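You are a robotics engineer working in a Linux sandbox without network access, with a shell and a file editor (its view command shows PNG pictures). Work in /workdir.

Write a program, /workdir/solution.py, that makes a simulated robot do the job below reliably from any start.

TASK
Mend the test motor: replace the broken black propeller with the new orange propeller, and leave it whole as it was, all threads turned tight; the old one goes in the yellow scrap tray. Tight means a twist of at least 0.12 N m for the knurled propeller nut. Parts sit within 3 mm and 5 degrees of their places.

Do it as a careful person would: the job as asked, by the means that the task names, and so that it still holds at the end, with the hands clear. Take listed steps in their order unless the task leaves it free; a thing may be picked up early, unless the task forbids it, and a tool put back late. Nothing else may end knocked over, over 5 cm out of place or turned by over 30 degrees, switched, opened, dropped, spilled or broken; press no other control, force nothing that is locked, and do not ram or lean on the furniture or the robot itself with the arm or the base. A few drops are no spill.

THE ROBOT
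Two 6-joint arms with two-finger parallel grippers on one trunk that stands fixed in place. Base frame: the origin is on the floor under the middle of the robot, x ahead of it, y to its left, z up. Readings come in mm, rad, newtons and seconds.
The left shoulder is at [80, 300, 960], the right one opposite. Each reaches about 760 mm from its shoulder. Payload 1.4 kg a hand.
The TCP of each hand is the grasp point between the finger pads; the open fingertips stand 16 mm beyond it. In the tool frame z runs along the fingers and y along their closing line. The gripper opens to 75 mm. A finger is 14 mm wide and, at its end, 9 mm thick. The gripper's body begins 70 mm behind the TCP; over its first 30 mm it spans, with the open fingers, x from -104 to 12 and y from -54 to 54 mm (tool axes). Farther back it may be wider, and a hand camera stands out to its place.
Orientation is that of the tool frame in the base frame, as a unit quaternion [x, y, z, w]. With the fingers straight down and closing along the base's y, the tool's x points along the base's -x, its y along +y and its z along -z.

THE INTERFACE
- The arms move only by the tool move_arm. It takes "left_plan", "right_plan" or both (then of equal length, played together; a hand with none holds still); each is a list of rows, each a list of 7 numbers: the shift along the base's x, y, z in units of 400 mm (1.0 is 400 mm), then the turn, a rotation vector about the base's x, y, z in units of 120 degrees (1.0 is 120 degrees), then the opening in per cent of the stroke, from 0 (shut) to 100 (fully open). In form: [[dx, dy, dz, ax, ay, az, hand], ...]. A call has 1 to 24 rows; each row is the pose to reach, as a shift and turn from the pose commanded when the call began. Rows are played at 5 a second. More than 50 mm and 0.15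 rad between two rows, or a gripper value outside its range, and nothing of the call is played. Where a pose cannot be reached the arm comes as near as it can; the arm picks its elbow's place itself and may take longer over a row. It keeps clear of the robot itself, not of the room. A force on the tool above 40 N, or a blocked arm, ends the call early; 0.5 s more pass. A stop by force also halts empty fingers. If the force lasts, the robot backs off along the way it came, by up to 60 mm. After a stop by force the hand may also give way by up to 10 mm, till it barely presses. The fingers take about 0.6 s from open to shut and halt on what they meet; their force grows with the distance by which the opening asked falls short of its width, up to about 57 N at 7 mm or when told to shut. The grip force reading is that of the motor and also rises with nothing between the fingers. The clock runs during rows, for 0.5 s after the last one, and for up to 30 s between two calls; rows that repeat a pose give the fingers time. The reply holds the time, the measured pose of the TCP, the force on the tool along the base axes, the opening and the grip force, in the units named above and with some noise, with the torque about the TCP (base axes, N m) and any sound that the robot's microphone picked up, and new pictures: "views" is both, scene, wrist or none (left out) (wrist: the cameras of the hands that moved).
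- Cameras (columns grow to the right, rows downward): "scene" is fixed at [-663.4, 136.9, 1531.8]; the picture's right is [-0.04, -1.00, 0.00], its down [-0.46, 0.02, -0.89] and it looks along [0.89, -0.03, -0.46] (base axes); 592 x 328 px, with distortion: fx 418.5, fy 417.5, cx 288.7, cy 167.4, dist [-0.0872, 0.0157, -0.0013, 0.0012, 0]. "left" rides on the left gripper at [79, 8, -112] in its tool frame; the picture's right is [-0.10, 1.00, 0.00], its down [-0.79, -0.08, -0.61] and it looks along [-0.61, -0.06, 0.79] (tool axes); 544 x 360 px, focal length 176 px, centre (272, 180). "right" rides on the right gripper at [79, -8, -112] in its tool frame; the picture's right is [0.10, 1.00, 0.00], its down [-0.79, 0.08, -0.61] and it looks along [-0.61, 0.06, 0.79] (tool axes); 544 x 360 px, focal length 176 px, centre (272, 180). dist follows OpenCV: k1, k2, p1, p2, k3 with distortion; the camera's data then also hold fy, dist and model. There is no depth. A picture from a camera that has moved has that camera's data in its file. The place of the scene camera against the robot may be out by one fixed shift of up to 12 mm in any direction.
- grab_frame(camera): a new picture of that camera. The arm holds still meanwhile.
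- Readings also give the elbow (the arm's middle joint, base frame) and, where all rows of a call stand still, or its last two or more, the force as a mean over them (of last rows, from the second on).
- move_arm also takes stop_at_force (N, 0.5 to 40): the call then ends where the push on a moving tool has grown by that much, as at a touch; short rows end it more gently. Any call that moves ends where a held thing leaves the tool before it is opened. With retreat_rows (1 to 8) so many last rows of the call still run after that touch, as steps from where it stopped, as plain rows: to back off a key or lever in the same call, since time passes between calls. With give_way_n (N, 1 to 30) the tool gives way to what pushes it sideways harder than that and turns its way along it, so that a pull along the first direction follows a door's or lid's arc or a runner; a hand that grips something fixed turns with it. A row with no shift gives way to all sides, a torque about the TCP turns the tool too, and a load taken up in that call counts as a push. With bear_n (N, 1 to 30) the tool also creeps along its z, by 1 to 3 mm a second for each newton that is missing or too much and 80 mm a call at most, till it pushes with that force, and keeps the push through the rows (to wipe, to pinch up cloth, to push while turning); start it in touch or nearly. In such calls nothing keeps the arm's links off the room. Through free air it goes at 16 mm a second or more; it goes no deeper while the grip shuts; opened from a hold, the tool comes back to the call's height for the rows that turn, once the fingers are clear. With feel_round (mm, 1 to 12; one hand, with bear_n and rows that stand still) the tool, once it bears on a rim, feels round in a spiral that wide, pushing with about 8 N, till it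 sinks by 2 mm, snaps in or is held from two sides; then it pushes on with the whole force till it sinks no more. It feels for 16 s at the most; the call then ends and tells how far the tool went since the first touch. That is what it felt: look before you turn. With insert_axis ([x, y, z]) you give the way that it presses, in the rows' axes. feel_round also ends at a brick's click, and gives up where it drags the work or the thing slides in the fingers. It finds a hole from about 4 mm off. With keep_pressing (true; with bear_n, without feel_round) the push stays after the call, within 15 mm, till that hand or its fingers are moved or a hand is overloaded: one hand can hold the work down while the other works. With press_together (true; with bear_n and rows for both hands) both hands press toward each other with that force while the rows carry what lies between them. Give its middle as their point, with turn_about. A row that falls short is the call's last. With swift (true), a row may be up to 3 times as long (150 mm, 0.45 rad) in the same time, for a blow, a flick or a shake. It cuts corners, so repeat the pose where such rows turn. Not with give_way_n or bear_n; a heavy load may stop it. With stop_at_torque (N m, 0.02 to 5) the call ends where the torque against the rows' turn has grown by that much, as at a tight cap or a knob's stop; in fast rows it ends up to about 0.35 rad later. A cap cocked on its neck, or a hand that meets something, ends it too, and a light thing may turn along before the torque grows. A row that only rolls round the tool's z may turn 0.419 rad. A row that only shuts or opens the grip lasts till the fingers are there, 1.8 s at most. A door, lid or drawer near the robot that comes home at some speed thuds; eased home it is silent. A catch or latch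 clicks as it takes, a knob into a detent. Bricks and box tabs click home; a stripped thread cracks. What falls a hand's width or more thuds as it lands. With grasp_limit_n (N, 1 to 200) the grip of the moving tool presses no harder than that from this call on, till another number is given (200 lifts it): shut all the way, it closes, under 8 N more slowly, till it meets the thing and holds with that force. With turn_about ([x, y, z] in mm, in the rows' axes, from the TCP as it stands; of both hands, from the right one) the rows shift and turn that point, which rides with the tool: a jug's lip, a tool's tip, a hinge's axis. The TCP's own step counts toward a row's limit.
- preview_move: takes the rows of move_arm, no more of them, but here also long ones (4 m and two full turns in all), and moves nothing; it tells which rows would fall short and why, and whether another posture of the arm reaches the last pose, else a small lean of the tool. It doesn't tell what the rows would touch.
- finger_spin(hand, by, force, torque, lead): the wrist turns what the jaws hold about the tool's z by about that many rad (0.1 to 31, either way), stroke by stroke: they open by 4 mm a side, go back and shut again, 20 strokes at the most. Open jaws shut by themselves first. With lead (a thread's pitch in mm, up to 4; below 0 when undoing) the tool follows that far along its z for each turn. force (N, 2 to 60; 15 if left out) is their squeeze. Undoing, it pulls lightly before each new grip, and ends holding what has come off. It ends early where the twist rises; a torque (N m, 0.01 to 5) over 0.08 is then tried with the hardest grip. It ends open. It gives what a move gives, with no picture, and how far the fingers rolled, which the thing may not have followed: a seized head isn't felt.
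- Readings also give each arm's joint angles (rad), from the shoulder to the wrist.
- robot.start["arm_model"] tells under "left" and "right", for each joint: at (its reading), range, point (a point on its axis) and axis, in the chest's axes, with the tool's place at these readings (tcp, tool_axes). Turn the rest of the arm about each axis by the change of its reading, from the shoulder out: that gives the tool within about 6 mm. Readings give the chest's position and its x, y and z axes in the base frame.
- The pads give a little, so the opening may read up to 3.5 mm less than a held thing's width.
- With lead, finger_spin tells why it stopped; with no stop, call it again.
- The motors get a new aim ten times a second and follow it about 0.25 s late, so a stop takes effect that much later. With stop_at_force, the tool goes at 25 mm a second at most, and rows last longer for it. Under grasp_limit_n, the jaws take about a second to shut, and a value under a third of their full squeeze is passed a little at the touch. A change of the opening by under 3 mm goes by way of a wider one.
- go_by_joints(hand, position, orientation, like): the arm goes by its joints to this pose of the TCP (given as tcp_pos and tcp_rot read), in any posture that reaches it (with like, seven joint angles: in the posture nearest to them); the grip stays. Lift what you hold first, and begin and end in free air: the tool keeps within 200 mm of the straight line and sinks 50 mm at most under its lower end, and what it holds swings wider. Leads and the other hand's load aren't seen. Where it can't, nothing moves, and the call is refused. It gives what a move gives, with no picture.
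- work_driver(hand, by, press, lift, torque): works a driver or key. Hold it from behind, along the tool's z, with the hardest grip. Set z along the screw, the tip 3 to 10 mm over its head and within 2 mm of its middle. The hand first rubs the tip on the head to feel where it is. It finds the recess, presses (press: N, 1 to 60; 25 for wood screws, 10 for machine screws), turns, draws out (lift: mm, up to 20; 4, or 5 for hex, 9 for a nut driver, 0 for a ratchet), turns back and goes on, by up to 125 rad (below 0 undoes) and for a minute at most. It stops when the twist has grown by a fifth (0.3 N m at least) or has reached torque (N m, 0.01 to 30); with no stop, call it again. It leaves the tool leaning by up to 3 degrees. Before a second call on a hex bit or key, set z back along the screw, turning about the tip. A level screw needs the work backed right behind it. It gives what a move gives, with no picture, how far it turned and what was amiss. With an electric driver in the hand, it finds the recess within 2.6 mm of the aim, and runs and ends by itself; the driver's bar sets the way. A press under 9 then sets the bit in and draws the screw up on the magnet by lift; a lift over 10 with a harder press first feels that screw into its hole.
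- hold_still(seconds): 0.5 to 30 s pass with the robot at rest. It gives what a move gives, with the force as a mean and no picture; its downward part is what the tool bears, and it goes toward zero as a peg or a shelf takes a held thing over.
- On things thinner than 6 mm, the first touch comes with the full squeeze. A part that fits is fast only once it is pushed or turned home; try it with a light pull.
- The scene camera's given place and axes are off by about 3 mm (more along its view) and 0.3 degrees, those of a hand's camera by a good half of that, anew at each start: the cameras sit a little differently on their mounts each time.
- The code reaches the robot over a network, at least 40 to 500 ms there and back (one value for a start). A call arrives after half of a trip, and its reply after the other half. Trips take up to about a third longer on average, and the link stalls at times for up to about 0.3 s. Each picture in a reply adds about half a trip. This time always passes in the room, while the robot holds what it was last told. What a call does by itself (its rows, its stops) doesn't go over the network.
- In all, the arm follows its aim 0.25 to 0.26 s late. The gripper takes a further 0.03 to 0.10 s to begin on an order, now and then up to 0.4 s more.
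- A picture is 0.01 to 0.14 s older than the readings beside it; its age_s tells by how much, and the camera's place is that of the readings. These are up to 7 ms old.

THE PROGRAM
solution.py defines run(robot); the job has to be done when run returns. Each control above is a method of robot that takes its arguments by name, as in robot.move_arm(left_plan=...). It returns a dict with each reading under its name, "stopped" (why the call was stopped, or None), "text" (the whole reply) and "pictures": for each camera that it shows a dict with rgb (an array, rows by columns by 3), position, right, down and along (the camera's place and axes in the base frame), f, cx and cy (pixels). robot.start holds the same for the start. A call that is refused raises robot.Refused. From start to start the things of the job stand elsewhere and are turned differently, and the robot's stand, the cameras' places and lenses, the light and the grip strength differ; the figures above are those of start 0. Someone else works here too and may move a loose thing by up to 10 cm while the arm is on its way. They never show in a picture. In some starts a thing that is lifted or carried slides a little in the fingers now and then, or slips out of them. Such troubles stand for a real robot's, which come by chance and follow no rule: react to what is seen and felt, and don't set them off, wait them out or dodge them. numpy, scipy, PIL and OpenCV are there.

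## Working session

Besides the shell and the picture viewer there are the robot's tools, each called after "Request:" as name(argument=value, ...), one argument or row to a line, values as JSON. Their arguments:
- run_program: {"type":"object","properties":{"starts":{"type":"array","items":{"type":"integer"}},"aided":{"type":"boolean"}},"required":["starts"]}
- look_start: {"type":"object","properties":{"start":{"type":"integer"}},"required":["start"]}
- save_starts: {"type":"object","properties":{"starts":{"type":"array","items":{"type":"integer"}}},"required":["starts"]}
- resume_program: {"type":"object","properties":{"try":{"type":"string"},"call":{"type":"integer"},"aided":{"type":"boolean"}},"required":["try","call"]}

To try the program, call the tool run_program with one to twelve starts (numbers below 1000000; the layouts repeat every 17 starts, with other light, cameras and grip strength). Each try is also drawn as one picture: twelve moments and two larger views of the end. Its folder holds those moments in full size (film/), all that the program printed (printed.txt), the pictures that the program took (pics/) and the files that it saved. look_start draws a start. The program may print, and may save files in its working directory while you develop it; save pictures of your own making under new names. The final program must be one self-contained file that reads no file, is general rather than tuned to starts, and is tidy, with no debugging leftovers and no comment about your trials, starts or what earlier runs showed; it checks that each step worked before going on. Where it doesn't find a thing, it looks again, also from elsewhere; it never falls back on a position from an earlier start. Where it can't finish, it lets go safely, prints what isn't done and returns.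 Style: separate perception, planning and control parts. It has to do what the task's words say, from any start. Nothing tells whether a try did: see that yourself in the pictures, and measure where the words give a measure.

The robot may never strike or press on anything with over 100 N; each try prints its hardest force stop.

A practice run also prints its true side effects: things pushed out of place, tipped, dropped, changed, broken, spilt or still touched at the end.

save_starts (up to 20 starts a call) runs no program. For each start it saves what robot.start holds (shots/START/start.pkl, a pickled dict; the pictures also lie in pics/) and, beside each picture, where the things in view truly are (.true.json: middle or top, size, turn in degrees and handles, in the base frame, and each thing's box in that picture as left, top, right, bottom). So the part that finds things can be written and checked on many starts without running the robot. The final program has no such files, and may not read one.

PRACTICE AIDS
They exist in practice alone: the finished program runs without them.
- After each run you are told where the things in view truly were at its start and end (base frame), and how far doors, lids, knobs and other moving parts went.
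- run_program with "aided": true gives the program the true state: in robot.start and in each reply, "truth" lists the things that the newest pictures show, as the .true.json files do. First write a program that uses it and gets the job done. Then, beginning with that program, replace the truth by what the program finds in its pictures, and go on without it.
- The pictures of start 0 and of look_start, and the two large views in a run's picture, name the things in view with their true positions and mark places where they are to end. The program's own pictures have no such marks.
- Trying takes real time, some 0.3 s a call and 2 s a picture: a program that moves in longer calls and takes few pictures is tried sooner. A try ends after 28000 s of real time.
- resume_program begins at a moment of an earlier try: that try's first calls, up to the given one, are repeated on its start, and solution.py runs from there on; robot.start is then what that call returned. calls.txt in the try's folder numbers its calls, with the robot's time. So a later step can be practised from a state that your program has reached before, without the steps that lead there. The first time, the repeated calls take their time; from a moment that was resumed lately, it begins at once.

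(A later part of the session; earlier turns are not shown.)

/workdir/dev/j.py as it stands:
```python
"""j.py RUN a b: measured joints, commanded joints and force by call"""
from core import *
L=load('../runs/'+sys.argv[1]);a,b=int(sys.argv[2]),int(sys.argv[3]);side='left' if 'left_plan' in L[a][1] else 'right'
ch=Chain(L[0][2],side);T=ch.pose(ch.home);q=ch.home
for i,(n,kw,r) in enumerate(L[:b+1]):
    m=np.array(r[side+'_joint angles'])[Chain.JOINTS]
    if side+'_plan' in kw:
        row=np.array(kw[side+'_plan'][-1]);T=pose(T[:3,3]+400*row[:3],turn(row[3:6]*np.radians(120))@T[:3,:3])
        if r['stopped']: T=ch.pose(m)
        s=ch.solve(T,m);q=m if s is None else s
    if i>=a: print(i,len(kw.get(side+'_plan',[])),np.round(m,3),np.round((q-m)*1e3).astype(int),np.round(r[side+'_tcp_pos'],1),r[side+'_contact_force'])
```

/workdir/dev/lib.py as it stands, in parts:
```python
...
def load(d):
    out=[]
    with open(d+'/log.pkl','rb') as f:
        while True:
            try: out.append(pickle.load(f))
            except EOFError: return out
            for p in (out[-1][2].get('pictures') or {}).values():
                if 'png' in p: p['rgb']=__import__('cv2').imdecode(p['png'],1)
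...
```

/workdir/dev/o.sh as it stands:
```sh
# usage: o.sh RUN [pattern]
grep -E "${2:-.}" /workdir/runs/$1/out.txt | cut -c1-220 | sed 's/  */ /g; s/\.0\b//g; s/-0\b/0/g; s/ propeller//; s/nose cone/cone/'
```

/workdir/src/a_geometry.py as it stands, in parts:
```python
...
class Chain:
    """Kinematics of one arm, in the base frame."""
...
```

```bash
cd /workdir; cat src/a_geometry.py src/b_shapes.py
```

```text
"""Mend the test motor: swap its broken black propeller for the orange one.

Lengths are in mm and angles in rad. Once the motor stand has been found, all
places are given in its frame: the origin lies on the table under the shaft,
x points away from the label and z up.
"""
from collections import namedtuple
from contextlib import suppress
from copy import copy
from dataclasses import dataclass
from functools import cached_property, lru_cache
from itertools import product

import cv2
import numpy as np
from scipy.linalg import block_diag
from scipy.spatial.transform import Rotation

# =============================================================================
# Geometry
# =============================================================================

UP = np.array([0.0, 0.0, 1.0])
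FINGERS_DOWN = np.diag([-1.0, 1.0, -1.0])


def norm(vectors):
    return np.linalg.norm(vectors, axis=-1)


def unit(vector):
    return np.asarray(vector, float) / max(norm(vector), 1e-9)


def turn(vector):
    """Rotation matrix of a rotation vector."""
    return cv2.Rodrigues(np.asarray(vector, float))[0]


def rotvec(matrix):
    return cv2.Rodrigues(np.asarray(matrix, float))[0][:, 0]


def pose(place=(0, 0, 0), axes=np.eye(3)):
    frame = np.zeros((4, 4))
    frame[:3, :3], frame[:3, 3], frame[3, 3] = axes, place, 1
    return frame


def level(place, yaw=0.0):
    """Pose of an upright thing."""
    return pose(place, turn(UP * yaw))


def grasp(place, yaw):
    """Pose of the tool with the fingers straight down and the hand's bulk toward `yaw`."""
    return pose(place, turn(UP * yaw) @ FINGERS_DOWN)


def inverse(frame):
    return pose(-frame[:3, :3].T @ frame[:3, 3], frame[:3, :3].T)


def carry(frame, points):
    return np.asarray(points, float) @ frame[:3, :3].T + frame[:3, 3]


def raised(frame, height):
    return pose(UP * height) @ frame


def nudge(step):
    """Pose of a six-vector: a shift and a rotation vector."""
    return pose(step[:3], turn(step[3:]))


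def twist(frame):
    return np.r_[frame[:3, 3], rotvec(frame[:3, :3])]


def between(start, end, share):
    swing = rotvec(end[:3, :3] @ start[:3, :3].T)
    return pose(start[:3, 3] + share * (end - start)[:3, 3], turn(share * swing) @ start[:3, :3])


def heading(vector):
    return np.arctan2(vector[1], vector[0])


def wrap(angle, period=2 * np.pi):
    return (angle + period / 2) % period - period / 2


def tilt(frame):
    """Angle between a frame's z and the vertical."""
    return np.arccos(np.clip(frame[2, 2], -1, 1))


def angle_between(first, second):
    return norm(rotvec(first[:3, :3].T @ second[:3, :3]))


def spread(*sigmas):
    return np.diag(np.square(sigmas, dtype=float))


def in_own_axes(frame, covariance):
    """The covariance of a pose, turned from the room's axes to its own."""
    axes = block_diag(frame[:3, :3], frame[:3, :3])
    return axes.T @ covariance @ axes


def box(x0, x1, y0, y1, z0, z1):
    return np.array([(x, y, z) for x in (x0, x1) for y in (y0, y1) for z in (z0, z1)], float)


def lathe(*profile, count=40):
    """Points of a solid of revolution about z, from (radius, height) pairs."""
    angles = np.arange(count) * 2 * np.pi / count
    return np.concatenate([np.c_[r * np.cos(angles), r * np.sin(angles), np.full(count, z)]
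                           for r, z in profile])


class Chain:
    """Kinematics of one arm, in the base frame."""

    JOINTS = [0, 1, 3, 4, 5, 6]
    WEIGHTS = np.array([1, 1, 1, 200, 200, 200.0])
    LEAST_BEND = 0.48

    def __init__(self, start, side):
        model, chest = start["arm_model"][side], np.array(start["chest position"])
        self.home = np.array(model["at"])[self.JOINTS]
        self.limits = np.array(model["range"])[self.JOINTS]
        self.points = np.array(model["point"])[self.JOINTS] + chest
        self.axes = np.array([unit(model["axis"][joint]) for joint in self.JOINTS])
        self.tool = pose(model["tcp"] + chest, turn(rotvec(np.transpose(model["tool_axes"]))))

    def motion(self, joints):
        """The tool's pose and its Jacobian."""
        rotation, shift, points, axes = np.eye(3), np.zeros(3), [], []
        for point, axis, angle in zip(self.points, self.axes, joints - self.home):
            points.append(rotation @ point + shift)
            axes.append(rotation @ axis)
            rotation = rotation @ turn(axis * angle)
            shift = points[-1] - rotation @ point
        tool = pose(shift, rotation) @ self.tool
        axes, levers = np.array(axes).T, (tool[:3, 3] - points).T
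        return tool, np.vstack([axes[[1, 2, 0]] * levers[[2, 0, 1]] - axes[[2, 0, 1]] * levers[[1, 2, 0]], axes])

    def pose(self, joints):
        return self.motion(joints)[0]

    def solve(self, goal, joints):
        """The joint angles near `joints` that reach a pose, or None."""
        misses = []
        while len(misses) < 8 or misses[-1] < 0.9 * misses[-5]:
            tool, jacobian = self.motion(joints)
            miss = np.append((goal - tool)[:3, 3], rotvec(goal[:3, :3] @ tool[:3, :3].T)) * self.WEIGHTS
            misses.append(norm(miss))
            if misses[-1] < 0.02:
                return joints
            jacobian = jacobian * self.WEIGHTS[:, None]
            step = np.linalg.solve(jacobian.T @ jacobian + 4 * np.eye(6), jacobian.T @ miss)
            joints = joints + step * min(1, 0.4 / np.abs(step).max())
        return None

    def margin(self, joints):
        """How far the joints are from their limits; an elbow that is nearly straight counts as at its limit."""
        return min((joints - self.limits[:, 0]).min(), (self.limits[:, 1] - joints).min(),
                   0.3 * (joints[2] - self.LEAST_BEND) + 0.02)


# =============================================================================
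# What the things look like
# =============================================================================

# A shape is a list of convex pieces, the later ones in front. `cue` names the
# colour that fades at a piece's outline; a piece without one only hides others.
# A `line` is an open outline, given point by point.
Piece = namedtuple("Piece", "points cue line", defaults=(None, False))


@dataclass(eq=False)
class Part:
    """A loose thing. Its origin is the middle of its underside."""

    name: str
    shape: list
    colour: str
    period: float = 0.0     # the turn after which it looks the same; 0 if it is round
    width: float = 0.0      # between the fingers
    hold: float = 0.0       # height of the TCP over its underside
    seat: float = 0.0       # height of its underside on the motor
    squeeze: float = 25.0   # grip force in N
    topple: float = 0.0     # its tilt when it lies on its side
    rights: float = 0.0     # the tilt from which it falls back upright
    thickness: float = 0.0  # between its faces, if it looks the same either way up

    @cached_property
    def points(self):
        return np.concatenate([piece.points for piece in self.shape])

    @cached_property
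    def middle(self):
        return UP * self.points[:, 2].max() / 2

    def yaws(self, step):
        """The yaws at which it looks different when upright."""
        return np.arange(0, max(self.period, step / 2), step)

    def resting(self, axes):
        """Its pose on the table, its middle over the origin, when it is turned to `axes`."""
        return pose(-np.r_[(axes @ self.middle)[:2], (self.points @ axes[2]).min()], axes)

    def facing(self, place, direction):
        """Of the poses that look like `place`, one whose top is toward a direction."""
        if self.thickness and place[:3, 2] @ direction < 0:
            return place @ pose(UP * self.thickness, turn([np.pi, 0, 0]))
        return place


def propeller(cue, short=np.inf):
    """A propeller with its blades along x; the one toward -x may be broken off `short`."""
    stations = np.array([9, 16, 28, 42, 58, 74, 88, 97, 102.3])
    chords = np.array([4.8, 6.3, 8.9, 10.15, 9.87, 8.2, 5.86, 3.77, 2.0])
    pitch = np.interp(stations, [9, 45, 101], [0.51, BLADE_PITCH, 0.2])
    across = np.c_[0 * chords, chords * np.cos(pitch), chords * np.sin(pitch)]
    blade = np.concatenate([np.outer(stations, [1, 0, 0]) + UP * BLADE_HEIGHT + edge * across for edge in (-1, 1)])
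    return [Piece(blade, cue), Piece(blade[blade[:, 0] <= short] * [-1, -1, 1], cue),
            Piece(lathe((8.85, 0), (8.85, 11)), cue),
            Piece(box(7, 11, -3, 3, 3, 8)), Piece(box(-11, -7, -3, 3, 3, 8))]


TABLE_HEIGHT = 740.0
BASE_HEIGHT = 7.3
SHAFT_TOP = 128.0
NUT_TOP = 121.0
THREAD_TOP = 115.0
THREAD_PITCH = 1.0
HOLDER_FOOT = 12.0
HOLDER_HEIGHT = 26.0
TRAY_FLOOR = 4.0
BLADE_PITCH = 0.32
BLADE_HEIGHT = 5.35
FINGERTIP = 17.0
FULL_OPENING = 75.0

LABEL = Piece(box(-46, -33.5, -34.9, 34.9, BASE_HEIGHT, BASE_HEIGHT), "yellow")
STAND = [
    Piece(box(-50, 50, -60, 60, BASE_HEIGHT, BASE_HEIGHT), "bright"),
    LABEL,
    *[Piece(box(x - 3, x + 3, y - 3, y + 3, 6, 46)) for x in (-22, 22) for y in (-22, 22)],
    Piece(box(-27.3, 27.9, -27.6, 27.6, 44.4, 47.7), "dark"),
    Piece(box(22, 52, -17, 17, 20, 58)),
    Piece(lathe((21, 50), (21, 84), (8, 92))),
    Piece(lathe((11.3, 92), (11.3, 98))),
    Piece(lathe((3.15, 98), (3.15, SHAFT_TOP))),
]
BASE = Piece(box(-50, 50, -60, 60, -10, BASE_HEIGHT))
HOLDER = [Piece(box(-40, 40, -25, 25, -10, HOLDER_FOOT)), Piece(lathe((9, HOLDER_FOOT), (9, HOLDER_HEIGHT), (3, 39)))]
ROBOT_FRONT = [Piece(box(-200, 178, -450, 450, 770, 870))]
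TRAY_WALLS = [Piece(box(*span, 0, 30)) for span in ((-126, 126, -50, -43), (-126, 126, 43, 50),
                                                    (-126, -120, -50, 50), (120, 126, -50, 50))]

CONE = Part("nose cone", [Piece(lathe((17.3, 0.4), (17.2, 16), (15.3, 24), (12.9, 30), (9.8, 35),
                                      (6.5, 39), (4.1, 41), (0.5, 42)), "red")],
            "red", width=34.5, hold=20.0, seat=110.0, squeeze=45.0, topple=1.9, rights=0.68)
NUT = Part("nut", [Piece(lathe((10.7, 0), (11.5, 0.8), (11.5, 11.2), (10.7, 12)), "brass")],
           "brass", width=23.0, hold=19.5, seat=109.0, squeeze=40.0, topple=1.57, rights=0.87, thickness=12.0)
HUB = dict(width=17.7, hold=19.8, seat=98.0, topple=1.47, rights=0.8, thickness=11.0)
OLD = Part("black propeller", propeller("dark", short=80), "dark", 2 * np.pi, **HUB)
NEW = Part("orange propeller", propeller("orange"), "orange", np.pi, **HUB)
TRAY = Part("scrap tray", [Piece(np.concatenate([
    lathe((10, z), count=16) + [x * (length - 10), y * (width - 10), 0]
    for length, width, z in ((125, 45.5, 0), (125.5, 49.6, 30)) for x in (-1, 1) for y in (-1, 1)]), "yellow")],
    "yellow", np.pi)

# The left hand's fingers as its camera sees them when fully open, in the tool frame.
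FINGER_OUTLINES = (
    np.array([[6.0, -62.22, -54.78], [6.23, -58.19, -45.98], [6.29, -50.15, -27.28],
              [6.1, -43.95, -10.97], [6.16, -42.4, -0.91], [5.94, -40.88, 8.97],
              [5.2, -40.1, 15.17], [3.08, -39.01, 17.09], [-0.05, -38.53, 16.45],
              [-4.49, -37.6, 13.64], [-17.26, -37.86, 1.67], [-26.92, -37.86, -13.06],
              [-35.49, -37.74, -26.09], [-44.86, -37.57, -41.12]]),
    np.array([[6.39, 60.37, -61.57], [6.22, 59.54, -49.4], [6.03, 51.41, -29.84],
              [6.06, 44.26, -12.79], [5.87, 42.4, -0.93], [5.58, 40.82, 8.84],
              [4.76, 40.45, 15.04], [3.47, 38.61, 17.56], [-0.08, 37.92, 16.66],
              [-4.01, 37.01, 12.17], [-15.57, 36.77, -2.18], [-21.94, 36.93, -11.89],
              [-27.51, 37.07, -20.5], [-34.87, 37.13, -32.92]]),
)


def finger_outlines(side, opening):
    mirror = [1, 1 if side == "left" else -1, 1]
    return [(points + [0, sign * (opening - FULL_OPENING) / 2, 0]) * mirror
            for points, sign in zip(FINGER_OUTLINES, (-1, 1))]


@lru_cache(maxsize=None)
def hand_points(opening):
    """Points all over the fingers, the hand, its camera and the wrist, in the tool frame."""
    depths = np.array([FINGERTIP, 11, 3, -6, -16, -26, -34, -42])
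    backs = np.interp(-depths, [-FINGERTIP, 6, 26, 42], [-4, -25, -52, -85])
    thicknesses = np.interp(-depths, [-FINGERTIP, 11, 42], [2, 7, 20])
    fingers = [(x, side * (opening / 2 + out), z) for z, back, thickness in zip(depths, backs, thicknesses)
               for x in np.arange(6, back - 5, -10) for out in (0, thickness) for side in (-1, 1)]
    blocks = [np.mgrid[-104:12:9j, -54:54:9j, -88:-48:4j], np.mgrid[-78:-8:6j, -35:35:6j, -160:-100:5j],
              np.mgrid[10:94:7j, -24:24:4j, -132:-102:3j], np.mgrid[-99:11:8j, -55:55:8j, -280:-175:6j]]
    return np.concatenate([fingers] + [block.reshape(3, -1).T for block in blocks])


def placed(frame, shape):
    return [piece._replace(points=carry(frame, piece.points)) for piece in shape]


def gap(points, frame, shape):
    """The least distance from some points to the boxes round a shape's pieces; below 0 inside one."""
    points, least = carry(inverse(frame), points), np.inf
    for piece in shape:
        beyond = np.maximum(piece.points.min(0) - points, points - piece.points.max(0))
        least = min(least, (norm(np.maximum(beyond, 0)) + np.minimum(beyond.max(-1), 0)).min())
    return least


def ground(point):
    """The height of the table or of the stand's base under a point."""
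    return BASE_HEIGHT * (np.abs(point[..., :2]) < BASE.points[:, :2].max(0) + 2).all(-1)


def plain(shape):
    return [piece._replace(cue=None) for piece in shape]
```

```bash
cd /workdir; for d in runs/044_start32 runs/044_start34 runs/044_start37 runs/044_start41; do echo "=== $d"; sh dev/o.sh ${d##*/} "DROP|Mishap|FOUND|shove|FAILED|Error|Trace" | cut -c1-200 | head -40; done; cat dev/x5.py; cat solution.py | tail -8
```

```text
=== runs/044_start32
 14 37 FOUND orange [39.5 -123.5 26.8] y86 t0.8 TRUE [39 -124 25.5] y-93 t0 1 4 views 0.98
 14 37 FOUND scrap tray [49.8 208.2 3.1] y0 t0.7 1 4 views 0.99
 208 472 DROP black [16.3 207.1 34.8] y0 t1.7
Mishap: slip.
Mishap: the hand has run into something.
Mishap: the hand has run into something.
Mishap: the hand has run into something.
Mishap: the hand has run into something.
 237 529 FAILED
 246 551 FOUND black [17.2 203.6 2.4] y-1 t3.1 TRUE [29 206 3.5] y180 t0 1 2 views 0.94
=== runs/044_start34
 14 38 FOUND orange [138.7 -125.3 28] y97 t3.5 TRUE [139.3 -126.6 25.5] y-83 t0 1 4 views 1.00
 14 38 FOUND scrap tray [50.7 207.3 1.2] y0 t1.3 1 4 views 1.00
 30 80 DROP cone [116.2 67.2 56.7] y30 t0.1
Mishap: slip.
 43 105 FOUND cone [118.1 65.5 -1.6] y-5 t1.7 TRUE [116.7 65.8 0] y-60 t0 1 2 views 1.00
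 169 393 DROP nut [-49.6 1.5 163.3] y-24 t0.2
Mishap: slip.
 201 488 FOUND nut [-124.7 13.5 11.4] y34 t89.4 TRUE [-120.9 7.8 5] y34 t90 10 6 views 1.00
Mishap: a pose is out of reach.
Mishap: a pose is out of reach.
Mishap: a pose is out of reach.
Mishap: a pose is out of reach.
Mishap: a pose is out of reach.
 329 756 FAILED
Mishap: a pose is out of reach.
Mishap: a pose is out of reach.
=== runs/044_start37
 14 36 FOUND orange [137.1 5.2 22.4] y111 t5.7 TRUE [134 4 25.5] y-68 t0 1 4 views 1.00
 14 36 FOUND scrap tray [49.9 209.2 0.5] y180 t1.2 1 4 views 0.99
 28 81 DROP cone [0 -110.4 160.8] y-83 t0.6
Mishap: slip.
 40 105 FOUND cone [-2.1 -111.1 0.6] y7 t0 TRUE [-2 -112 0] y-176 t0 1 2 views 1.00
 166 396 DROP nut [13 -133.2 162.6] y17 t0.3
Mishap: slip.
Mishap: the nut is nowhere to be seen.
Mishap: the nut is nowhere to be seen.
Mishap: the nut is nowhere to be seen.
Mishap: the nut is nowhere to be seen.
 339 1039 FAILED
Mishap: the nut is nowhere to be seen.
=== runs/044_start41
 14 36 FOUND orange [82.1 -119.4 28.5] y80 t1.6 TRUE [83 -121 25.5] y-99 t0 1 4 views 1.00
 14 36 FOUND scrap tray [49.5 208.4 1.7] y0 t1.6 1 4 views 0.99
Mishap: the arm was stopped (stopped in row 11 (right hand): the held thing left the tool; the commanded pose is now the measured one).
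 185 397 FOUND nut [0 0 114.4] y3 t0 TRUE [0 0 115] y87 t0 1 2 views 0.00
 341 685 DROP nut [-10.2 -197 56.9] y-16 t0.1
Mishap: slip.
 354 709 FOUND nut [-11.4 -197.6 3.8] y-1 t1.2 TRUE [-11 -196 0] y115 t0 1 2 views 1.00
 589 1116 DROP cone [-17.6 -104.9 164.6] y-72 t0.6
Mishap: slip.
Mishap: the cone is nowhere to be seen.
Mishap: the cone is nowhere to be seen.
Mishap: the cone is nowhere to be seen.
Mishap: the cone is nowhere to be seen.
 741 1689 FAILED
Mishap: the cone is nowhere to be seen.
"""forced slips at random moments of the carries"""
from main import *
CARRIES={1:CONE,2:NUT,3:OLD,4:NEW,5:NUT,6:CONE}
def make(count=2,odds=(.15,.25,.08,.14,.23,.15),seed=0):
  def patch(job):
    s=G['robot'].start;rng=np.random.default_rng(seed+int(abs(sum(s['left_tcp_pos'])+s['right_tcp_pos'][0]*7)*10))
    todo={int(k):rng.integers(3,34) for k in rng.choice(list(CARRIES),count,False,odds)};say('PLAN',todo);send=Arm.send
    def slipping(arm,aims,**o):
        hand=job.hand;k=G['step']
        if hand and k in todo and hand.held is CARRIES[k] and arm.stroke==0 and not o:
            p=arm.tool@hand.hold
            if not (norm(p[:2,3])<6 and p[2,3]<SHAFT_TOP+1):
                if todo[k]<len(aims):
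                    n=todo.pop(k)
                    if n: send(arm,aims[:n])
                    say('DROP',hand.held.name,ps(arm.tool@hand.hold));arm.stroke=min(100,(hand.grip.width+8)/.75);send(arm,(aims[n:]+aims[-1:]*2)[:2]);arm.stroke=0;send(arm,[arm.aim]*3)
                    raise Trouble('slip')
                todo[k]-=len(aims)
        return send(arm,aims,**o)
    Arm.send=slipping
  return patch
def fingerprint(run): return np.array(__import__('json').load(open('/workdir/runs/%s/pics/000_left.json'%run))['position'])
def mixed(plain=(),flips=(),**k):
  def patch(job):
    me=np.array(G['robot'].start['pictures']['left']['position'])
    if any(norm(me-fingerprint(r))<0.11 for r in plain): return say('PLAIN')
    if any(norm(me-fingerprint(r))<0.11 for r in flips):
        say('FLIP');hand=None
        for step in (job.survey,job.take_off_cone,job.take_off_nut): job.attempt(step)
        hand=job.hand;hand.places[NUT]=NUT.facing(hand.places[NUT],-UP);G['step']=3;return
    return make(**k)(job)
  return patch
import sys; sys.path.insert(0,'/workdir/dev')
from x5 import *
def run(robot): drive(robot,patch=mixed(['041_start120'],['042_start22','042_start29'],seed=1))
```

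```bash
cd /workdir; cat dev/o.sh; sh dev/o.sh 044_start29 "." | tail -45 | cut -c1-220
```

```text
# usage: o.sh RUN [pattern]
grep -E "${2:-.}" /workdir/runs/$1/out.txt | cut -c1-220 | sed 's/  */ /g; s/\.0\b//g; s/-0\b/0/g; s/ propeller//; s/nose cone/cone/'
 281 655 seated orange TRUE [0.7 0.7 97.5] y-90 t0
 281 655 STEP 5 put the nut on and tighten it
 286 694 sees nut [118.3 45.1 12.1] y-60 t0 TRUE [115.3 44.5 0] y14 t0
 289 698 sees nut [118.7 44.7 12.1] y-60 t0 TRUE [115.3 44.5 0] y14 t0
 292 703 took nut [119.3 41 18.8] y112 t28.3 askew op 22.4
 295 709 hold [0.7 0.1 7.9] d [0.8 0.5 0.1 0 0 0] at [123 35.6 48.9] y-60 t0.7 TRUE [122.3 36.1 36] y13 t1
 295 709 spot nut [107.3 -23.1 13] y-71 t98.5
 299 727 hold [0.4 0 7.6] d [0.3 0.1 0.1 0 0.1 0] at [112.7 -16 43.6] y-71 t98.8 TRUE [108.2 -20.5 37] y-35 t81
 311 749 FOUND nut [107.5 -22.8 11] y140 t92 TRUE [103.9 -26.2 5] y-34 t90 1 2 views 0.79
 315 764 sees nut [107.8 -22.3 11.1] y146 t92.2 TRUE [103.9 -26.2 5] y-34 t90
 318 768 sees nut [107.9 -21.5 11.1] y148 t92.7 TRUE [103.9 -26.2 5] y-34 t90
 322 775 took nut [106.1 -27.9 21.6] y149 t2 askew op 11.7
 325 781 hold [1.2 5.8 10.6] d [0.6 0.1 0.2 0.1 0.1 0] at [106.4 -21.2 52.5] y149 t92.9 TRUE [102.5 -26.2 46] y-31 t87
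 325 781 spot nut None
Mishap: there is no room for the nut.
 328 817 hold [1.2 5.7 10.6] d [0 0.1 0.1 0 0 0] at [104.6 -21.4 96.1] y149 t92.9 TRUE [100.4 -25.5 90] y-31 t88
 328 817 spot nut None
Mishap: there is no room for the nut.
 331 853 hold [1.2 5.7 10.5] d [0 0.1 0 0 0 0] at [104.4 -23.4 142.3] y149 t93 TRUE [100.4 -26.9 136] y-31 t88
 331 853 spot nut None
Mishap: there is no room for the nut.
 334 890 hold [1.3 5.7 10.5] d [0 0 0 0 0 0] at [104.4 -24.2 185.5] y149 t93.1 TRUE [100.4 -28.3 180] y-30 t88
 334 890 spot nut None
Mishap: there is no room for the nut.
 337 926 hold [1.3 5.7 10.4] d [0 0 0 0 0 0] at [104.5 -27.3 230.1] y149 t91 TRUE [100.4 -31.1 224] y-31 t90
 337 926 spot nut None
Mishap: there is no room for the nut.
 337 926 FAILED
 340 962 hold [1.3 5.7 10.4] d [0 0 0 0 0.1 0] at [104 -25.5 277.1] y149 t87.1 TRUE [99.7 -29 272] y-30 t94
 340 962 spot nut None
Mishap: there is no room for the nut.
 340 962 Traceback (most recent call last):
 File "/workdir/dev/main.py", line 78, in drive
 if stop>=99: job.finish()
 ~~~~~~~~~~^^
 File "/workdir/src/f_job.py", line 436, in finish
 step()
 ~~~~^^
 File "/workdir/src/f_job.py", line 391, in withdraw
 arm.move(raised(arm.tool, -points[:, 2].min()), 4, free=False, stop_at_force=12)
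 ~~~~~~~~^^^^^^^^^^^^^^^^^^^^^^^^^^^^^^^^^^^^^^^^^^^^^^^^^^^^^^^^^^^^^^^^^^^^^^^^
 File "/workdir/src/e_control.py", line 157, in move
 self.follow(self.trace(lambda share: between(start, goal, share), count), **options)
 ~~~~~~~~~~~^^^^^^^^^^^^^^^^^^^^^^^^^^^^^^^^^^^^^^^^^^^^^^^^^^^^^^^^^^^^^^^^^^^^^^^^^
TypeError: Arm.follow() got an unexpected keyword argument 'stop_at_force'
```

```bash
cd /workdir; sh dev/o.sh 044_start32 "." | tail -25 | cut -c1-220; cd dev; python j.py 044_start32 203 240 | cut -c1-200
```

```text
 143 329 screw 3.20 M 0.04 lag -11 z 133.7 op 21.9 [1.5, 1, 0.2]
 153 352 screw 3.20 M 0.02 lag -16 z 133.4 op 21.9 [3, 1, 2.2]
 163 374 screw 3.20 M 0.04 lag -8 z 133.8 op 22.1 [2.1, 1.2, 1.1]
 173 397 screw 3.20 M 0.04 lag -9 z 135.7 op 22.1 [1, 0.2, 0.9]
 177 404 hold [0.2 0 19.6] d [0.1 0.4 0.1 0.1 0 0] at [0.4 0.8 166.5] y117 t0.2 TRUE [0 0 166] y84 t1
 177 404 spot nut [-40 -184 0] y0 t0
 180 420 hold [0.1 0.1 19.5] d [0.1 0.1 0.1 0 0.1 0] at [-43.5 -184.3 35.1] y0 t0.1 TRUE [-43 -183 35] y-34 t0
 188 432 sees nut [-41.1 -184 0.1] y-1 t0.1 TRUE [-41 -183 0] y-34 t0
 188 432 STEP 3 put the old in the tray
 193 442 sees black [0 0 98] y90 t0 TRUE [0 10 97.5] y-90 t0
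 196 446 sees black [0 0 98] y90 t0 TRUE [0 10 97.5] y-90 t0
 199 452 took black [0.3 0.4 117] y-90 t0.4 square op 16.8
 202 458 hold [0.6 0.1 18.8] d [0.3 0.1 0.1 0 0.1 0] at [0.4 0.2 147] y90 t0.1 TRUE [0 10 146.5] y-90 t0
 207 469 hold [2.3 0.2 18.6] d [-2.9 0.3 0.2 0.1 -1.4 0.2] at [30.7 204.5 87.7] y-1 t4.8 TRUE [41 203 88.5] y180 t4
 207 469 sees scrap tray [51.1 210.7 1.3] y0 t0.9 
 208 472 DROP black [16.3 207.1 34.8] y0 t1.7
Mishap: slip.
Mishap: the hand has run into something.
Mishap: the hand has run into something.
Mishap: the hand has run into something.
Mishap: the hand has run into something.
 237 529 FAILED
 246 551 (no stand)
 246 551 FOUND black [17.2 203.6 2.4] y-1 t3.1 TRUE [29 206 3.5] y180 t0 1 2 views 0.94
 248 566 END
203 2 [ 0.54  0.38  1.59  1.06  1.58 -1.1 ] [ -1 -15 -11   8  -1   2] [ 402.4 -143.2  925.1] [0.9, -0.1, -1.5]
204 16 [0.72 0.88 0.76 1.15 1.58 0.66] [  6  24 -28  15  -1  11] [434.4  63.3 932. ] [-2.6, -2.0, -1.7]
205 7 [0.73 1.15 0.55 1.25 1.58 0.67] [  5  30 -35  25   5   6] [435.   66.2 851.7] [-3.5, -3.5, -0.5]
206 1 [0.73 1.15 0.55 1.26 1.58 0.67] [  5  28 -33  16   5   4] [433.6  65.6 851.9] [-3.4, -3.8, -0.7]
207 1 [0.73 1.15 0.55 1.26 1.58 0.67] [  3  28 -33  16   5   4] [433.6  65.6 851.8] [-3.3, -3.6, 0.2]
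208 2 [0.74 1.19 0.7  1.12 1.57 0.68] [  3 -19  17 -11  -7   5] [419.2  68.6 797.3] [5.8, 4.2, -0.9]
209 2 [0.74 1.19 0.7  1.12 1.57 0.68] [  2 -19  16  -6  -7   5] [419.5  69.  796.7] [4.6, 3.7, -0.1]
210 3 [0.74 1.19 0.71 1.12 1.57 0.68] [  2 -19   5  -6  -7   5] [417.7  67.3 794.9] [1.1, 0.4, -0.8]
211 2 [0.74 1.18 0.71 1.12 1.57 0.68] [ 0  9 -9  4  2  2] [418.1  66.8 796.1] [-2.5, -1.2, -0.1]
212 2 [0.74 1.18 0.71 1.12 1.57 0.68] [ 0  9 -6  2  2  2] [418.4  66.8 796.7] [-3.0, -2.8, -0.8]
213 11 [0.74 1.2  0.52 1.29 1.57 0.68] [  0  14 -13  12   2   2] [419.5  68.  837.1] [-3.2, -3.4, 0.3]
214 0 [0.74 1.2  0.52 1.29 1.57 0.68] [ 0  7 -4 14  2  2] [420.3  69.  835.5] [1.5, 1.6, 0.1]
215 7 [0.74 0.96 0.62 1.27 1.56 0.68] [-2 -3 26  4 -4 -2] [423.1  69.2 930.3] [2.2, 2.8, 0.8]
216 6 [0.72 1.   0.51 1.32 1.57 1.04] [ -4  10   6 122   1  13] [436.4  84.2 943.9] [-4.0, -3.1, -3.4]
217 2 [0.73 1.02 0.46 1.3  1.57 1.04] [ -2 -25  58  20  -9   0] [443.8  91.4 948.1] [1.4, 1.6, 1.0]
218 0 [0.72 1.02 0.48 1.29 1.57 1.03] [  0 -25  43  30 -11   2] [444.3  90.8 943.6] [-1.3, -1.6, -1.3]
219 4 [0.72 1.   0.5  1.33 1.56 1.04] [  0 -39  71 135  -8   6] [435.   84.  942.5] [-1.6, -1.3, -1.3]
220 2 [0.73 1.   0.5  1.31 1.57 1.04] [ -4 -17  46  48 -16   2] [438.1  88.2 947.7] [-4.2, -4.2, -2.5]
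221 0 [0.72 1.01 0.5  1.3  1.57 1.04] [  0 -27  49  53 -18   4] [440.8  87.9 943.7] [0.6, 0.8, -0.4]
222 4 [0.72 0.98 0.55 1.34 1.57 1.05] [ -1 -17  41 139 -18   5] [427.6  77.6 943.5] [0.0, 0.8, -2.1]
223 3 [0.73 0.97 0.54 1.33 1.57 1.04] [  3  10  24 151 -11   0] [429.5  80.  946.6] [-4.9, -3.6, -2.5]
224 2 [0.73 1.01 0.51 1.33 1.57 1.04] [  1 -23  54 158 -13   0] [433.6  84.1 938.5] [-1.0, -1.0, -1.8]
225 1 [0.73 1.01 0.51 1.33 1.57 1.04] [  1 -23  54 158 -13   0] [433.6  84.2 938.5] [0.3, -0.8, -1.0]
226 24 [ 0.85  1.01  0.5   1.36  1.58 -0.62] [  41 -161  320  -62   88   33] [418.2  70.8 934.8] [2.2, 1.1, -1.4]
227 9 [ 0.9   1.    0.5   1.37  1.58 -1.18] [  41 -220  444 -140   81   30] [424.2  89.6 943.3] [-0.7, -2.8, -1.6]
228 3 [ 0.9   1.01  0.48  1.36  1.58 -1.18] [  39 -216  448 -130   78   33] [426.9  93.6 945.5] [-3.9, -4.6, -3.8]
229 2 [ 0.9   1.03  0.43  1.34  1.59 -1.18] [  35 -239  489 -209   79   36] [435.7 102.  951.3] [0.7, -0.1, -0.1]
230 0 [ 0.9   1.03  0.43  1.33  1.59 -1.19] [  37 -243  488 -205   77   38] [436.6 102.  949.1] [1.2, 1.3, 0.1]
231 24 [0.77 0.99 0.54 1.35 1.58 0.49] [ -17 -180  360  -55  -48   -4] [411.7  68.3 934.4] [-1.4, -2.4, -1.2]
232 9 [0.73 0.98 0.55 1.34 1.57 1.05] [ -31 -217  441  -89  -76  -20] [426.2  77.  939.9] [-2.0, -0.4, -1.2]
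233 3 [0.72 0.95 0.57 1.34 1.57 1.05] [ -29 -182  403  -92  -72  -27] [424.4  73.6 945.5] [-4.7, -4.3, -3.0]
234 1 [0.72 0.95 0.57 1.34 1.57 1.05] [ -29 -182  405  -92  -72  -27] [424.7  73.8 945.5] [-5.0, -4.3, -2.5]
235 24 [ 0.85  1.    0.51  1.36  1.58 -0.61] [  29 -174  369  -46   42   15] [416.   69.  936.2] [0.8, -0.1, -0.1]
236 9 [ 0.9   1.02  0.47  1.36  1.58 -1.17] [  43 -232  487  -91   75   30] [427.7  93.8 942.8] [1.3, 0.4, -0.1]
237 2 [ 0.89  1.04  0.42  1.33  1.58 -1.17] [  36 -240  504 -154   71   38] [437.9 103.2 950.5] [-0.7, -0.9, -1.3]
238 0 [ 0.89  1.04  0.41  1.31  1.58 -1.18] [  36 -240  513 -140   69   40] [441.5 106.1 954.2] [-2.8, -4.3, -1.2]
239 24 [0.76 0.93 0.69 1.33 1.55 0.48] [ -47 -238  482 -197 -123  -37] [397.5  53.3 925.9] [5.0, 5.2, 1.0]
240 9 [0.72 0.9  0.75 1.33 1.55 1.04] [ -58 -292  574 -300 -132  -43] [403.2  56.5 925.9] [3.4, 4.4, 0.8]
```

```bash
cd /workdir; cat dev/j.py; sed -n '214,222p' runs/044_start32/calls.txt | cut -c1-420; ls runs/044_start32 | head; cat dev/main.py
```

```text
"""j.py RUN a b: measured joints, commanded joints and force by call"""
from core import *
L=load('../runs/'+sys.argv[1]);a,b=int(sys.argv[2]),int(sys.argv[3]);side='left' if 'left_plan' in L[a][1] else 'right'
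ch=Chain(L[0][2],side);T=ch.pose(ch.home);q=ch.home
for i,(n,kw,r) in enumerate(L[:b+1]):
    m=np.array(r[side+'_joint angles'])[Chain.JOINTS]
    if side+'_plan' in kw:
        row=np.array(kw[side+'_plan'][-1]);T=pose(T[:3,3]+400*row[:3],turn(row[3:6]*np.radians(120))@T[:3,:3])
        if r['stopped']: T=ch.pose(m)
        s=ch.solve(T,m);q=m if s is None else s
    if i>=a: print(i,len(kw.get(side+'_plan',[])),np.round(m,3),np.round((q-m)*1e3).astype(int),np.round(r[side+'_tcp_pos'],1),r[side+'_contact_force'])
214 482.0 s go_by_joints
215 484.2 s move_arm
216 486.1 s move_arm
217 487.2 s move_arm
218 488.1 s go_by_joints
219 489.6 s move_arm
220 491.1 s move_arm
221 492.0 s go_by_joints
222 493.6 s move_arm
calls.txt
film
film.png
log.pkl
out.txt
pics
printed.txt
search_14.pkl
search_246.pkl
solution.py
"""dev driver: traces the job, saves it after each step, and resumes from a saved state"""
from core import *
import core,contextlib,os,traceback,io,time
from lib import Log
PARTS={p.name:p for p in(CONE,NUT,OLD,NEW,TRAY)}
def f1(x): return '['+' '.join('%.1f'%v for v in x)+']'
def ps(T): return 'None' if T is None else f1(T[:3,3])+' y%.0f t%.1f'%(np.degrees(heading(T[:,0])),np.degrees(tilt(T) if tilt(T)<2.2 else np.pi-tilt(T)))
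class P(pickle.Pickler):
    def persistent_id(s,o):
        if isinstance(o,Part): return o.name
        if isinstance(o,Log): return 'robot'
        if isinstance(o,dict) and 'pictures' in o: return 'reply'
def unpickle(path,robot):
    class U(pickle.Unpickler):
        def persistent_load(s,k): return robot if k=='robot' else robot.start if k=='reply' else PARTS[k]
    return U(open(path,'rb')).load()
def key(r): return '%.1f_%.1f_%.1f'%(r['t'],r['left_tcp_pos'][0],r['right_tcp_pos'][0])
G={}
def say(*a): print('%4d %4.0f'%(G['base']+G['robot'].n,G['robot'].last['t']),*a,flush=True)
def save(tag):
    with open('ck_%s.pkl'%key(G['robot'].last),'wb') as f: P(f).dump((G['job'],G['step'],G['base']+G['robot'].n,G.get('S')))
    say('SAVED',tag)
NAMES={'red nose cone':CONE,'knurled propeller nut':NUT,'broken black propeller':OLD,'orange propeller':NEW}
def truth(part):
    for t in G['robot'].last.get('truth') or []:
        if NAMES.get(t['name']) is part and 'centre' in t and G.get('S') is not None:
            c=carry(G['S'],t['centre'])-part.middle;return ' TRUE %s y%.0f t%d'%(f1(c),t['yaw']+np.degrees(heading(G['S'][:,0])),t['tilt'])
    return ''
def slim(v): return dict(rgb=v.rgb,camera=v.camera,f=v.focal,c=v.centre,hidden=v.hidden,stand=v.shows_stand)
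def wrapm(cls,name,after,before=None):
    f=getattr(cls,name)
    def g(s,*a,**k):
        n=G['robot'].n;b=before(s,*a,**k) if before else None;r=f(s,*a,**k);after(s,r,G['robot'].n-n,b,*a,**k);return r
    setattr(cls,name,g)
def trace():
    if G.get('traced'): return
    G['traced']=1
    def sent(s,r,n,b,*a,**k):
        h=[l for l in s.reply['text'].split('\n') if l.startswith('heard')]
        if h: say(' ',*h)
    wrapm(Arm,'send',sent)
    wrapm(Arm,'settle',lambda s,r,n,b,*a,**k:(not r or n>9) and say('  settle',r,n))
    wrapm(Arm,'screw',lambda s,r,n,b,*a,**k:s.stroke==0 and say('  screw %.2f M %.2f lag %.0f z %.1f op %.1f'%(a[1],s.twist,(s.aim-s.joints)[5]*1e3,s.tool[2,3],s.opening),s.reply[s.side+'_contact_force']))
    wrapm(Hand,'look',lambda s,r,n,b:r.shows_stand or say('  (no stand)'))
    wrapm(Hand,'sees',lambda s,r,n,b,v,p:say(' sees' if r else ' MISSES',p.name,ps(s.places[p]),truth(p)))
    wrapm(Hand,'seek',lambda s,r,n,b,p,*a:say(' FOUND',p.name,ps(s.places[p]),truth(p),G.get('n'),G.get('last')),lambda s,p,*a:G.update(n=0))
    wrapm(Hand,'measure_hold',lambda s,r,n,b:say(' hold',f1(s.hold[:3,3]),'d',f1(twist(inverse(b)@s.hold)*[1,1,1,57,57,57]),'at',ps(s.arm.tool@s.hold),truth(s.held)),lambda s:s.hold)
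    wrapm(Hand,'take_hold',lambda s,r,n,b,p,g:say(' took',p.name,ps(s.arm.tool),'square' if g.square else 'askew','op',s.arm.opening))
    wrapm(Hand,'push_down',lambda s,r,n,b,t,h:say(' push',h,'->',ps(s.arm.tool@s.hold),s.arm.reply[s.arm.side+'_contact_force']))
    wrapm(Hand,'aim_at_shaft',lambda s,r,n,b,p:say(' aimed',f1(p[:3,3]),ps(s.arm.tool@s.hold)))
    wrapm(Hand,'sees_seated',lambda s,r,n,b,p:say(' seated' if r else ' NOT SEATED',p.name,truth(p)))
    
    S=core.search
    def search(views,part,others,*a):
        M=S(views,part,others,*a);m=best(M)
        if True:
            with open('search_%d.pkl'%(G['base']+G['robot'].n),'wb') as f: pickle.dump((part.name,[slim(v) for v in views],truth(part),G['job'].hand.places.get(part),[Piece(*p) for p in others] and [tuple(p) for p in others]),f)
        G['n']=G.get('n',0)+1;G['last']='%d views %.2f'%(len(views),m.score);return M
    core.search=search
    wrapm(Planner,'shove',lambda s,r,n,b,p,*a:say(' shove',p.name,r and ps(r.tool)+f1(r.shift)))
    wrapm(Planner,'spot',lambda s,r,n,b,p,*a:say(' spot',p.name,ps(r)))
def drive(robot,stop=99,patch=None):
  with open('out.txt','w') as f, contextlib.redirect_stdout(f):
    start=robot.start;robot=Log(robot);G.update(robot=robot,base=0,step=0,S=None);trace()
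    ck=glob.glob('/workdir/runs/*/ck_%s.pkl'%key(start)) if start['t']>0 else []
    if ck: job,G['step'],G['base'],G['S']=unpickle(sorted(ck)[0],robot)
    else:
        job=Job(robot);T={t['name']:t for t in start.get('truth') or []}
        if 'red nose cone' in T: G['S']=inverse(level([*T['red nose cone']['centre'][:2],740],np.radians(T['red nose cone']['yaw']+90)))
    G['job']=job
    if patch and patch(job): return
    steps=job.steps()
    try:
        while G['step']<min(stop,len(steps)):
            name,step=steps[G['step']];say('STEP',G['step'],name)
            if not job.attempt(step): say('FAILED');break
            G['step']+=1
        if stop>=99: job.finish()
    except Exception: say(traceback.format_exc());return
    say('END')
def run(robot): drive(robot)
```

```bash
cd /workdir/dev; python - <<'E'
from core import *
L=load('../runs/044_start32')
np.set_printoptions(suppress=True,precision=3,linewidth=200)
for i in (213,214,215,216,217,218,219):
    n,kw,r=L[i]
    side='right' if 'right_plan' in L[213][1] else 'left'
    print(i,n,{k:(np.array(v[-1])*[400,400,400,120,120,120,1] if k.endswith('plan') else v) for k,v in kw.items()})
    print('   ',[l for l in r['text'].split('\n') if not l.startswith(('left_' if side=='right' else 'right_','chest'))][:14] if i in(214,216) else '')
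print(L[0][2]['arm_model'][side])
E
```

```text
213 move_arm {'right_plan': array([-0.139, -0.326, 38.749, -0.34 ,  0.35 ,  0.002, 48.933])}
    
214 go_by_joints {'hand': 'right', 'position': [419.6460728250815, 67.76461474231286, 837.0572042934061], 'orientation': [-0.030277526071756482, 0.9975113469509835, 0.041504975458926466, 0.048287898392479586], 'like': [0.7426806423712838, 1.1962563261944006, 0.0, 0.5233561707944331, 1.2945882415101408, 1.5711851095009648, 0.6820079223084261]}
    ['t: 482.0', 'right_tcp_pos: [420.3, 69.0, 835.5]', 'right_tcp_rot: [-0.031, 0.997, 0.042, 0.049]', 'right_contact_force: [1.5, 1.6, 0.1]', 'right_moment: [0.03, -0.03, -0.02]', 'right_opening: 37.1', 'right_grip_force: 0.0', 'right_joint angles: [0.744, 1.204, 0.0, 0.515, 1.293, 1.571, 0.682]', 'right_elbow: [256.5, -120.6, 1053.6]']
215 move_arm {'right_plan': array([ 1.827, -1.638, 91.795,  6.292, -5.924,  0.064, 48.933])}
    
216 move_arm {'right_plan': array([ -3.614,  -1.845,   8.75 ,   0.114,   6.408, -21.885,  48.933])}
    ['t: 486.1', 'right_tcp_pos: [436.4, 84.2, 943.9]', 'right_tcp_rot: [0.153, 0.975, 0.124, 0.099]', 'right_contact_force: [-4.0, -3.1, -3.4]', 'right_moment: [0.28, -0.29, 0.01]', 'right_opening: 37.1', 'right_grip_force: 0.1', 'right_joint angles: [0.723, 0.998, 0.0, 0.506, 1.318, 1.566, 1.037]', 'right_elbow: [241.5, -136.4, 1103.9]', "right joints allow a turn about the tool's z of: [0.873, 0.0]"]
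217 move_arm {'right_plan': array([17.158, 20.102,  9.432,  4.85 , -5.192,  1.119, 48.933])}
    
218 go_by_joints {'hand': 'right', 'position': [443.7785445044002, 91.41726580726856, 948.0618697598013], 'orientation': [0.15246001712469473, 0.9720006643642625, 0.13849884868530987, 0.11308722547933496], 'like': [0.7254741740140432, 1.0174957409434373, 0.0, 0.46269272130614275, 1.3019101911154636, 1.5691205415645773, 1.0369965340563543]}
    
219 move_arm {'right_plan': array([-31.036, -26.484,  -4.177,  -5.855,   7.262,  -0.772,  48.933])}
    
{'at': [-0.00489, 0.46391, 0.0, 1.63293, 1.03725, 1.57725, -0.00768], 'range': [[-2.58309, 3.01942], [-1.53589, 2.05949], [0.0, 0.0], [0.03491, 3.05433], [-1.53589, 1.53589], [0.03491, 3.10669], [-2.05949, 2.05949]], 'point': [[60.0, -300.0, -40.9], [80.0, -300.1, 0.0], [80.0, -300.1, 0.0], [198.1, -300.7, 236.1], [440.1, -301.8, 165.0], [480.2, -302.1, 91.3], [441.0, -302.1, 55.7]], 'axis': [[0.0, 0.0, 1.0], [0.0049, 1.0, 0.0], [0.0, 0.0, 0.0], [0.0049, 1.0, 0.0], [0.0049, 1.0, 0.0], [-1.0, 0.0049, -0.0075], [0.0075, -0.0064, -1.0]], 'slides': [False, False, False, False, False, False, False], 'tcp': [397.9, -303.1, -75.6], 'tool_axes': [[-1.0, -0.0028, -0.0075], [-0.0028, 1.0, -0.0064], [0.0075, -0.0064, -1.0]]}
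```

```bash
cd /workdir/dev; python - <<'E'
from core import *
import glob,os
np.set_printoptions(suppress=True,precision=2,linewidth=200)
for run in sorted(glob.glob('../runs/04[124]_start*')):
    if not os.path.exists(run+'/log.pkl'): continue
    L=load(run)
    for side in('left','right'):
        Q=np.array([r[side+'_joint angles'] for n,kw,r in L if side+'_joint angles' in r])[:,Chain.JOINTS]
        if np.ptp(Q[:,5])>2.5:
            i=Q[:,3].argmax();print(run[8:],side,i,Q[i],'n>1.38',(Q[:,3]>1.38).sum(), [ (k) for k,(n,kw,r) in enumerate(L) if 'allow a turn' in r.get('text','')][:8])
E
```

```text
042_start17 left 403 [ 0.26  0.94  0.69  1.52  1.59 -0.5 ] n>1.38 14 [1, 2, 3, 4, 5, 6, 7, 8]
042_start18 right 10 [ 0.6   0.89  0.73  1.51  1.57 -0.55] n>1.38 40 [1, 2, 3, 4, 5, 6, 7, 8]
042_start19 right 537 [0.3  0.74 0.91 1.46 1.52 0.3 ] n>1.38 4 [1, 2, 3, 4, 5, 6, 7, 8]
042_start20 right 228 [-0.06  0.96  0.52  1.4   1.42  0.58] n>1.38 1 [1, 2, 3, 4, 5, 6, 7, 8]
042_start21 left 282 [0.2  0.96 0.62 1.5  1.5  1.65] n>1.38 20 [1, 2, 3, 4, 5, 6, 7, 8]
042_start22 right 536 [ 0.52  0.9   0.76  1.51  1.6  -0.7 ] n>1.38 36 [1, 2, 3, 4, 5, 6, 7, 8]
042_start23 left 476 [-0.03  0.72  1.16  1.51  1.73 -0.13] n>1.38 23 [1, 2, 3, 4, 5, 6, 7, 8]
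042_start24 right 372 [ 0.    0.21  1.53  1.38  1.56 -0.03] n>1.38 0 [1, 2, 3, 4, 5, 6, 7, 8]
042_start25 right 225 [ 0.7   0.73  0.93  1.52  1.64 -1.33] n>1.38 42 [1, 2, 3, 4, 5, 6, 7, 8]
042_start26 left 13 [ 0.66  0.84  0.81  1.45  1.56 -0.01] n>1.38 4 [1, 2, 3, 4, 5, 6, 7, 8]
042_start27 right 574 [0.6  0.76 0.85 1.47 1.57 0.23] n>1.38 4 [1, 2, 3, 4, 5, 6, 7, 8]
042_start29 left 567 [-0.01  0.19  1.55  1.35  1.57  0.02] n>1.38 0 [1, 2, 3, 4, 5, 6, 7, 8]
044_start120 right 308 [0.09 0.86 0.85 1.51 1.48 1.91] n>1.38 63 [1, 2, 3, 4, 5, 6, 7, 8]
044_start22 right 1064 [ 0.54  0.8   0.81  1.52  1.59 -0.94] n>1.38 46 [1, 2, 3, 4, 5, 6, 7, 8]
044_start28 right 493 [ 0.6   0.81  0.8   1.5   1.6  -1.31] n>1.38 46 [1, 2, 3, 4, 5, 6, 7, 8]
044_start29 left 296 [ 0.23  0.76  1.07  1.51  1.68 -0.11] n>1.38 20 [1, 2, 3, 4, 5, 6, 7, 8]
044_start30 right 428 [0.5  1.13 0.53 1.53 1.58 0.48] n>1.38 112 [1, 2, 3, 4, 5, 6, 7, 8]
044_start31 right 288 [ 0.67  0.94  0.68  1.5   1.63 -0.92] n>1.38 20 [1, 2, 3, 4, 5, 6, 7, 8]
044_start32 right 243 [ 0.85  0.96  0.6   1.38  1.57 -0.62] n>1.38 1 [1, 2, 3, 4, 5, 6, 7, 8]
044_start33 right 650 [0.33 0.78 0.84 1.51 1.56 0.1 ] n>1.38 9 [1, 2, 3, 4, 5, 6, 7, 8]
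044_start34 left 197 [0.43 0.81 0.82 1.51 1.59 1.28] n>1.38 11 [1, 2, 3, 4, 5, 6, 7, 8]
044_start37 right 334 [ 0.79  0.99  0.54  1.46  1.62 -1.1 ] n>1.38 48 [1, 2, 3, 4, 5, 6, 7, 8]
044_start40 left 244 [ 0.16  1.05  0.9   1.51  1.46 -1.19] n>1.38 12 [1, 2, 3, 4, 5, 6, 7, 8]
044_start41 right 659 [0.73 0.98 0.56 1.47 1.54 1.1 ] n>1.38 40 [1, 2, 3, 4, 5, 6, 7, 8]
```

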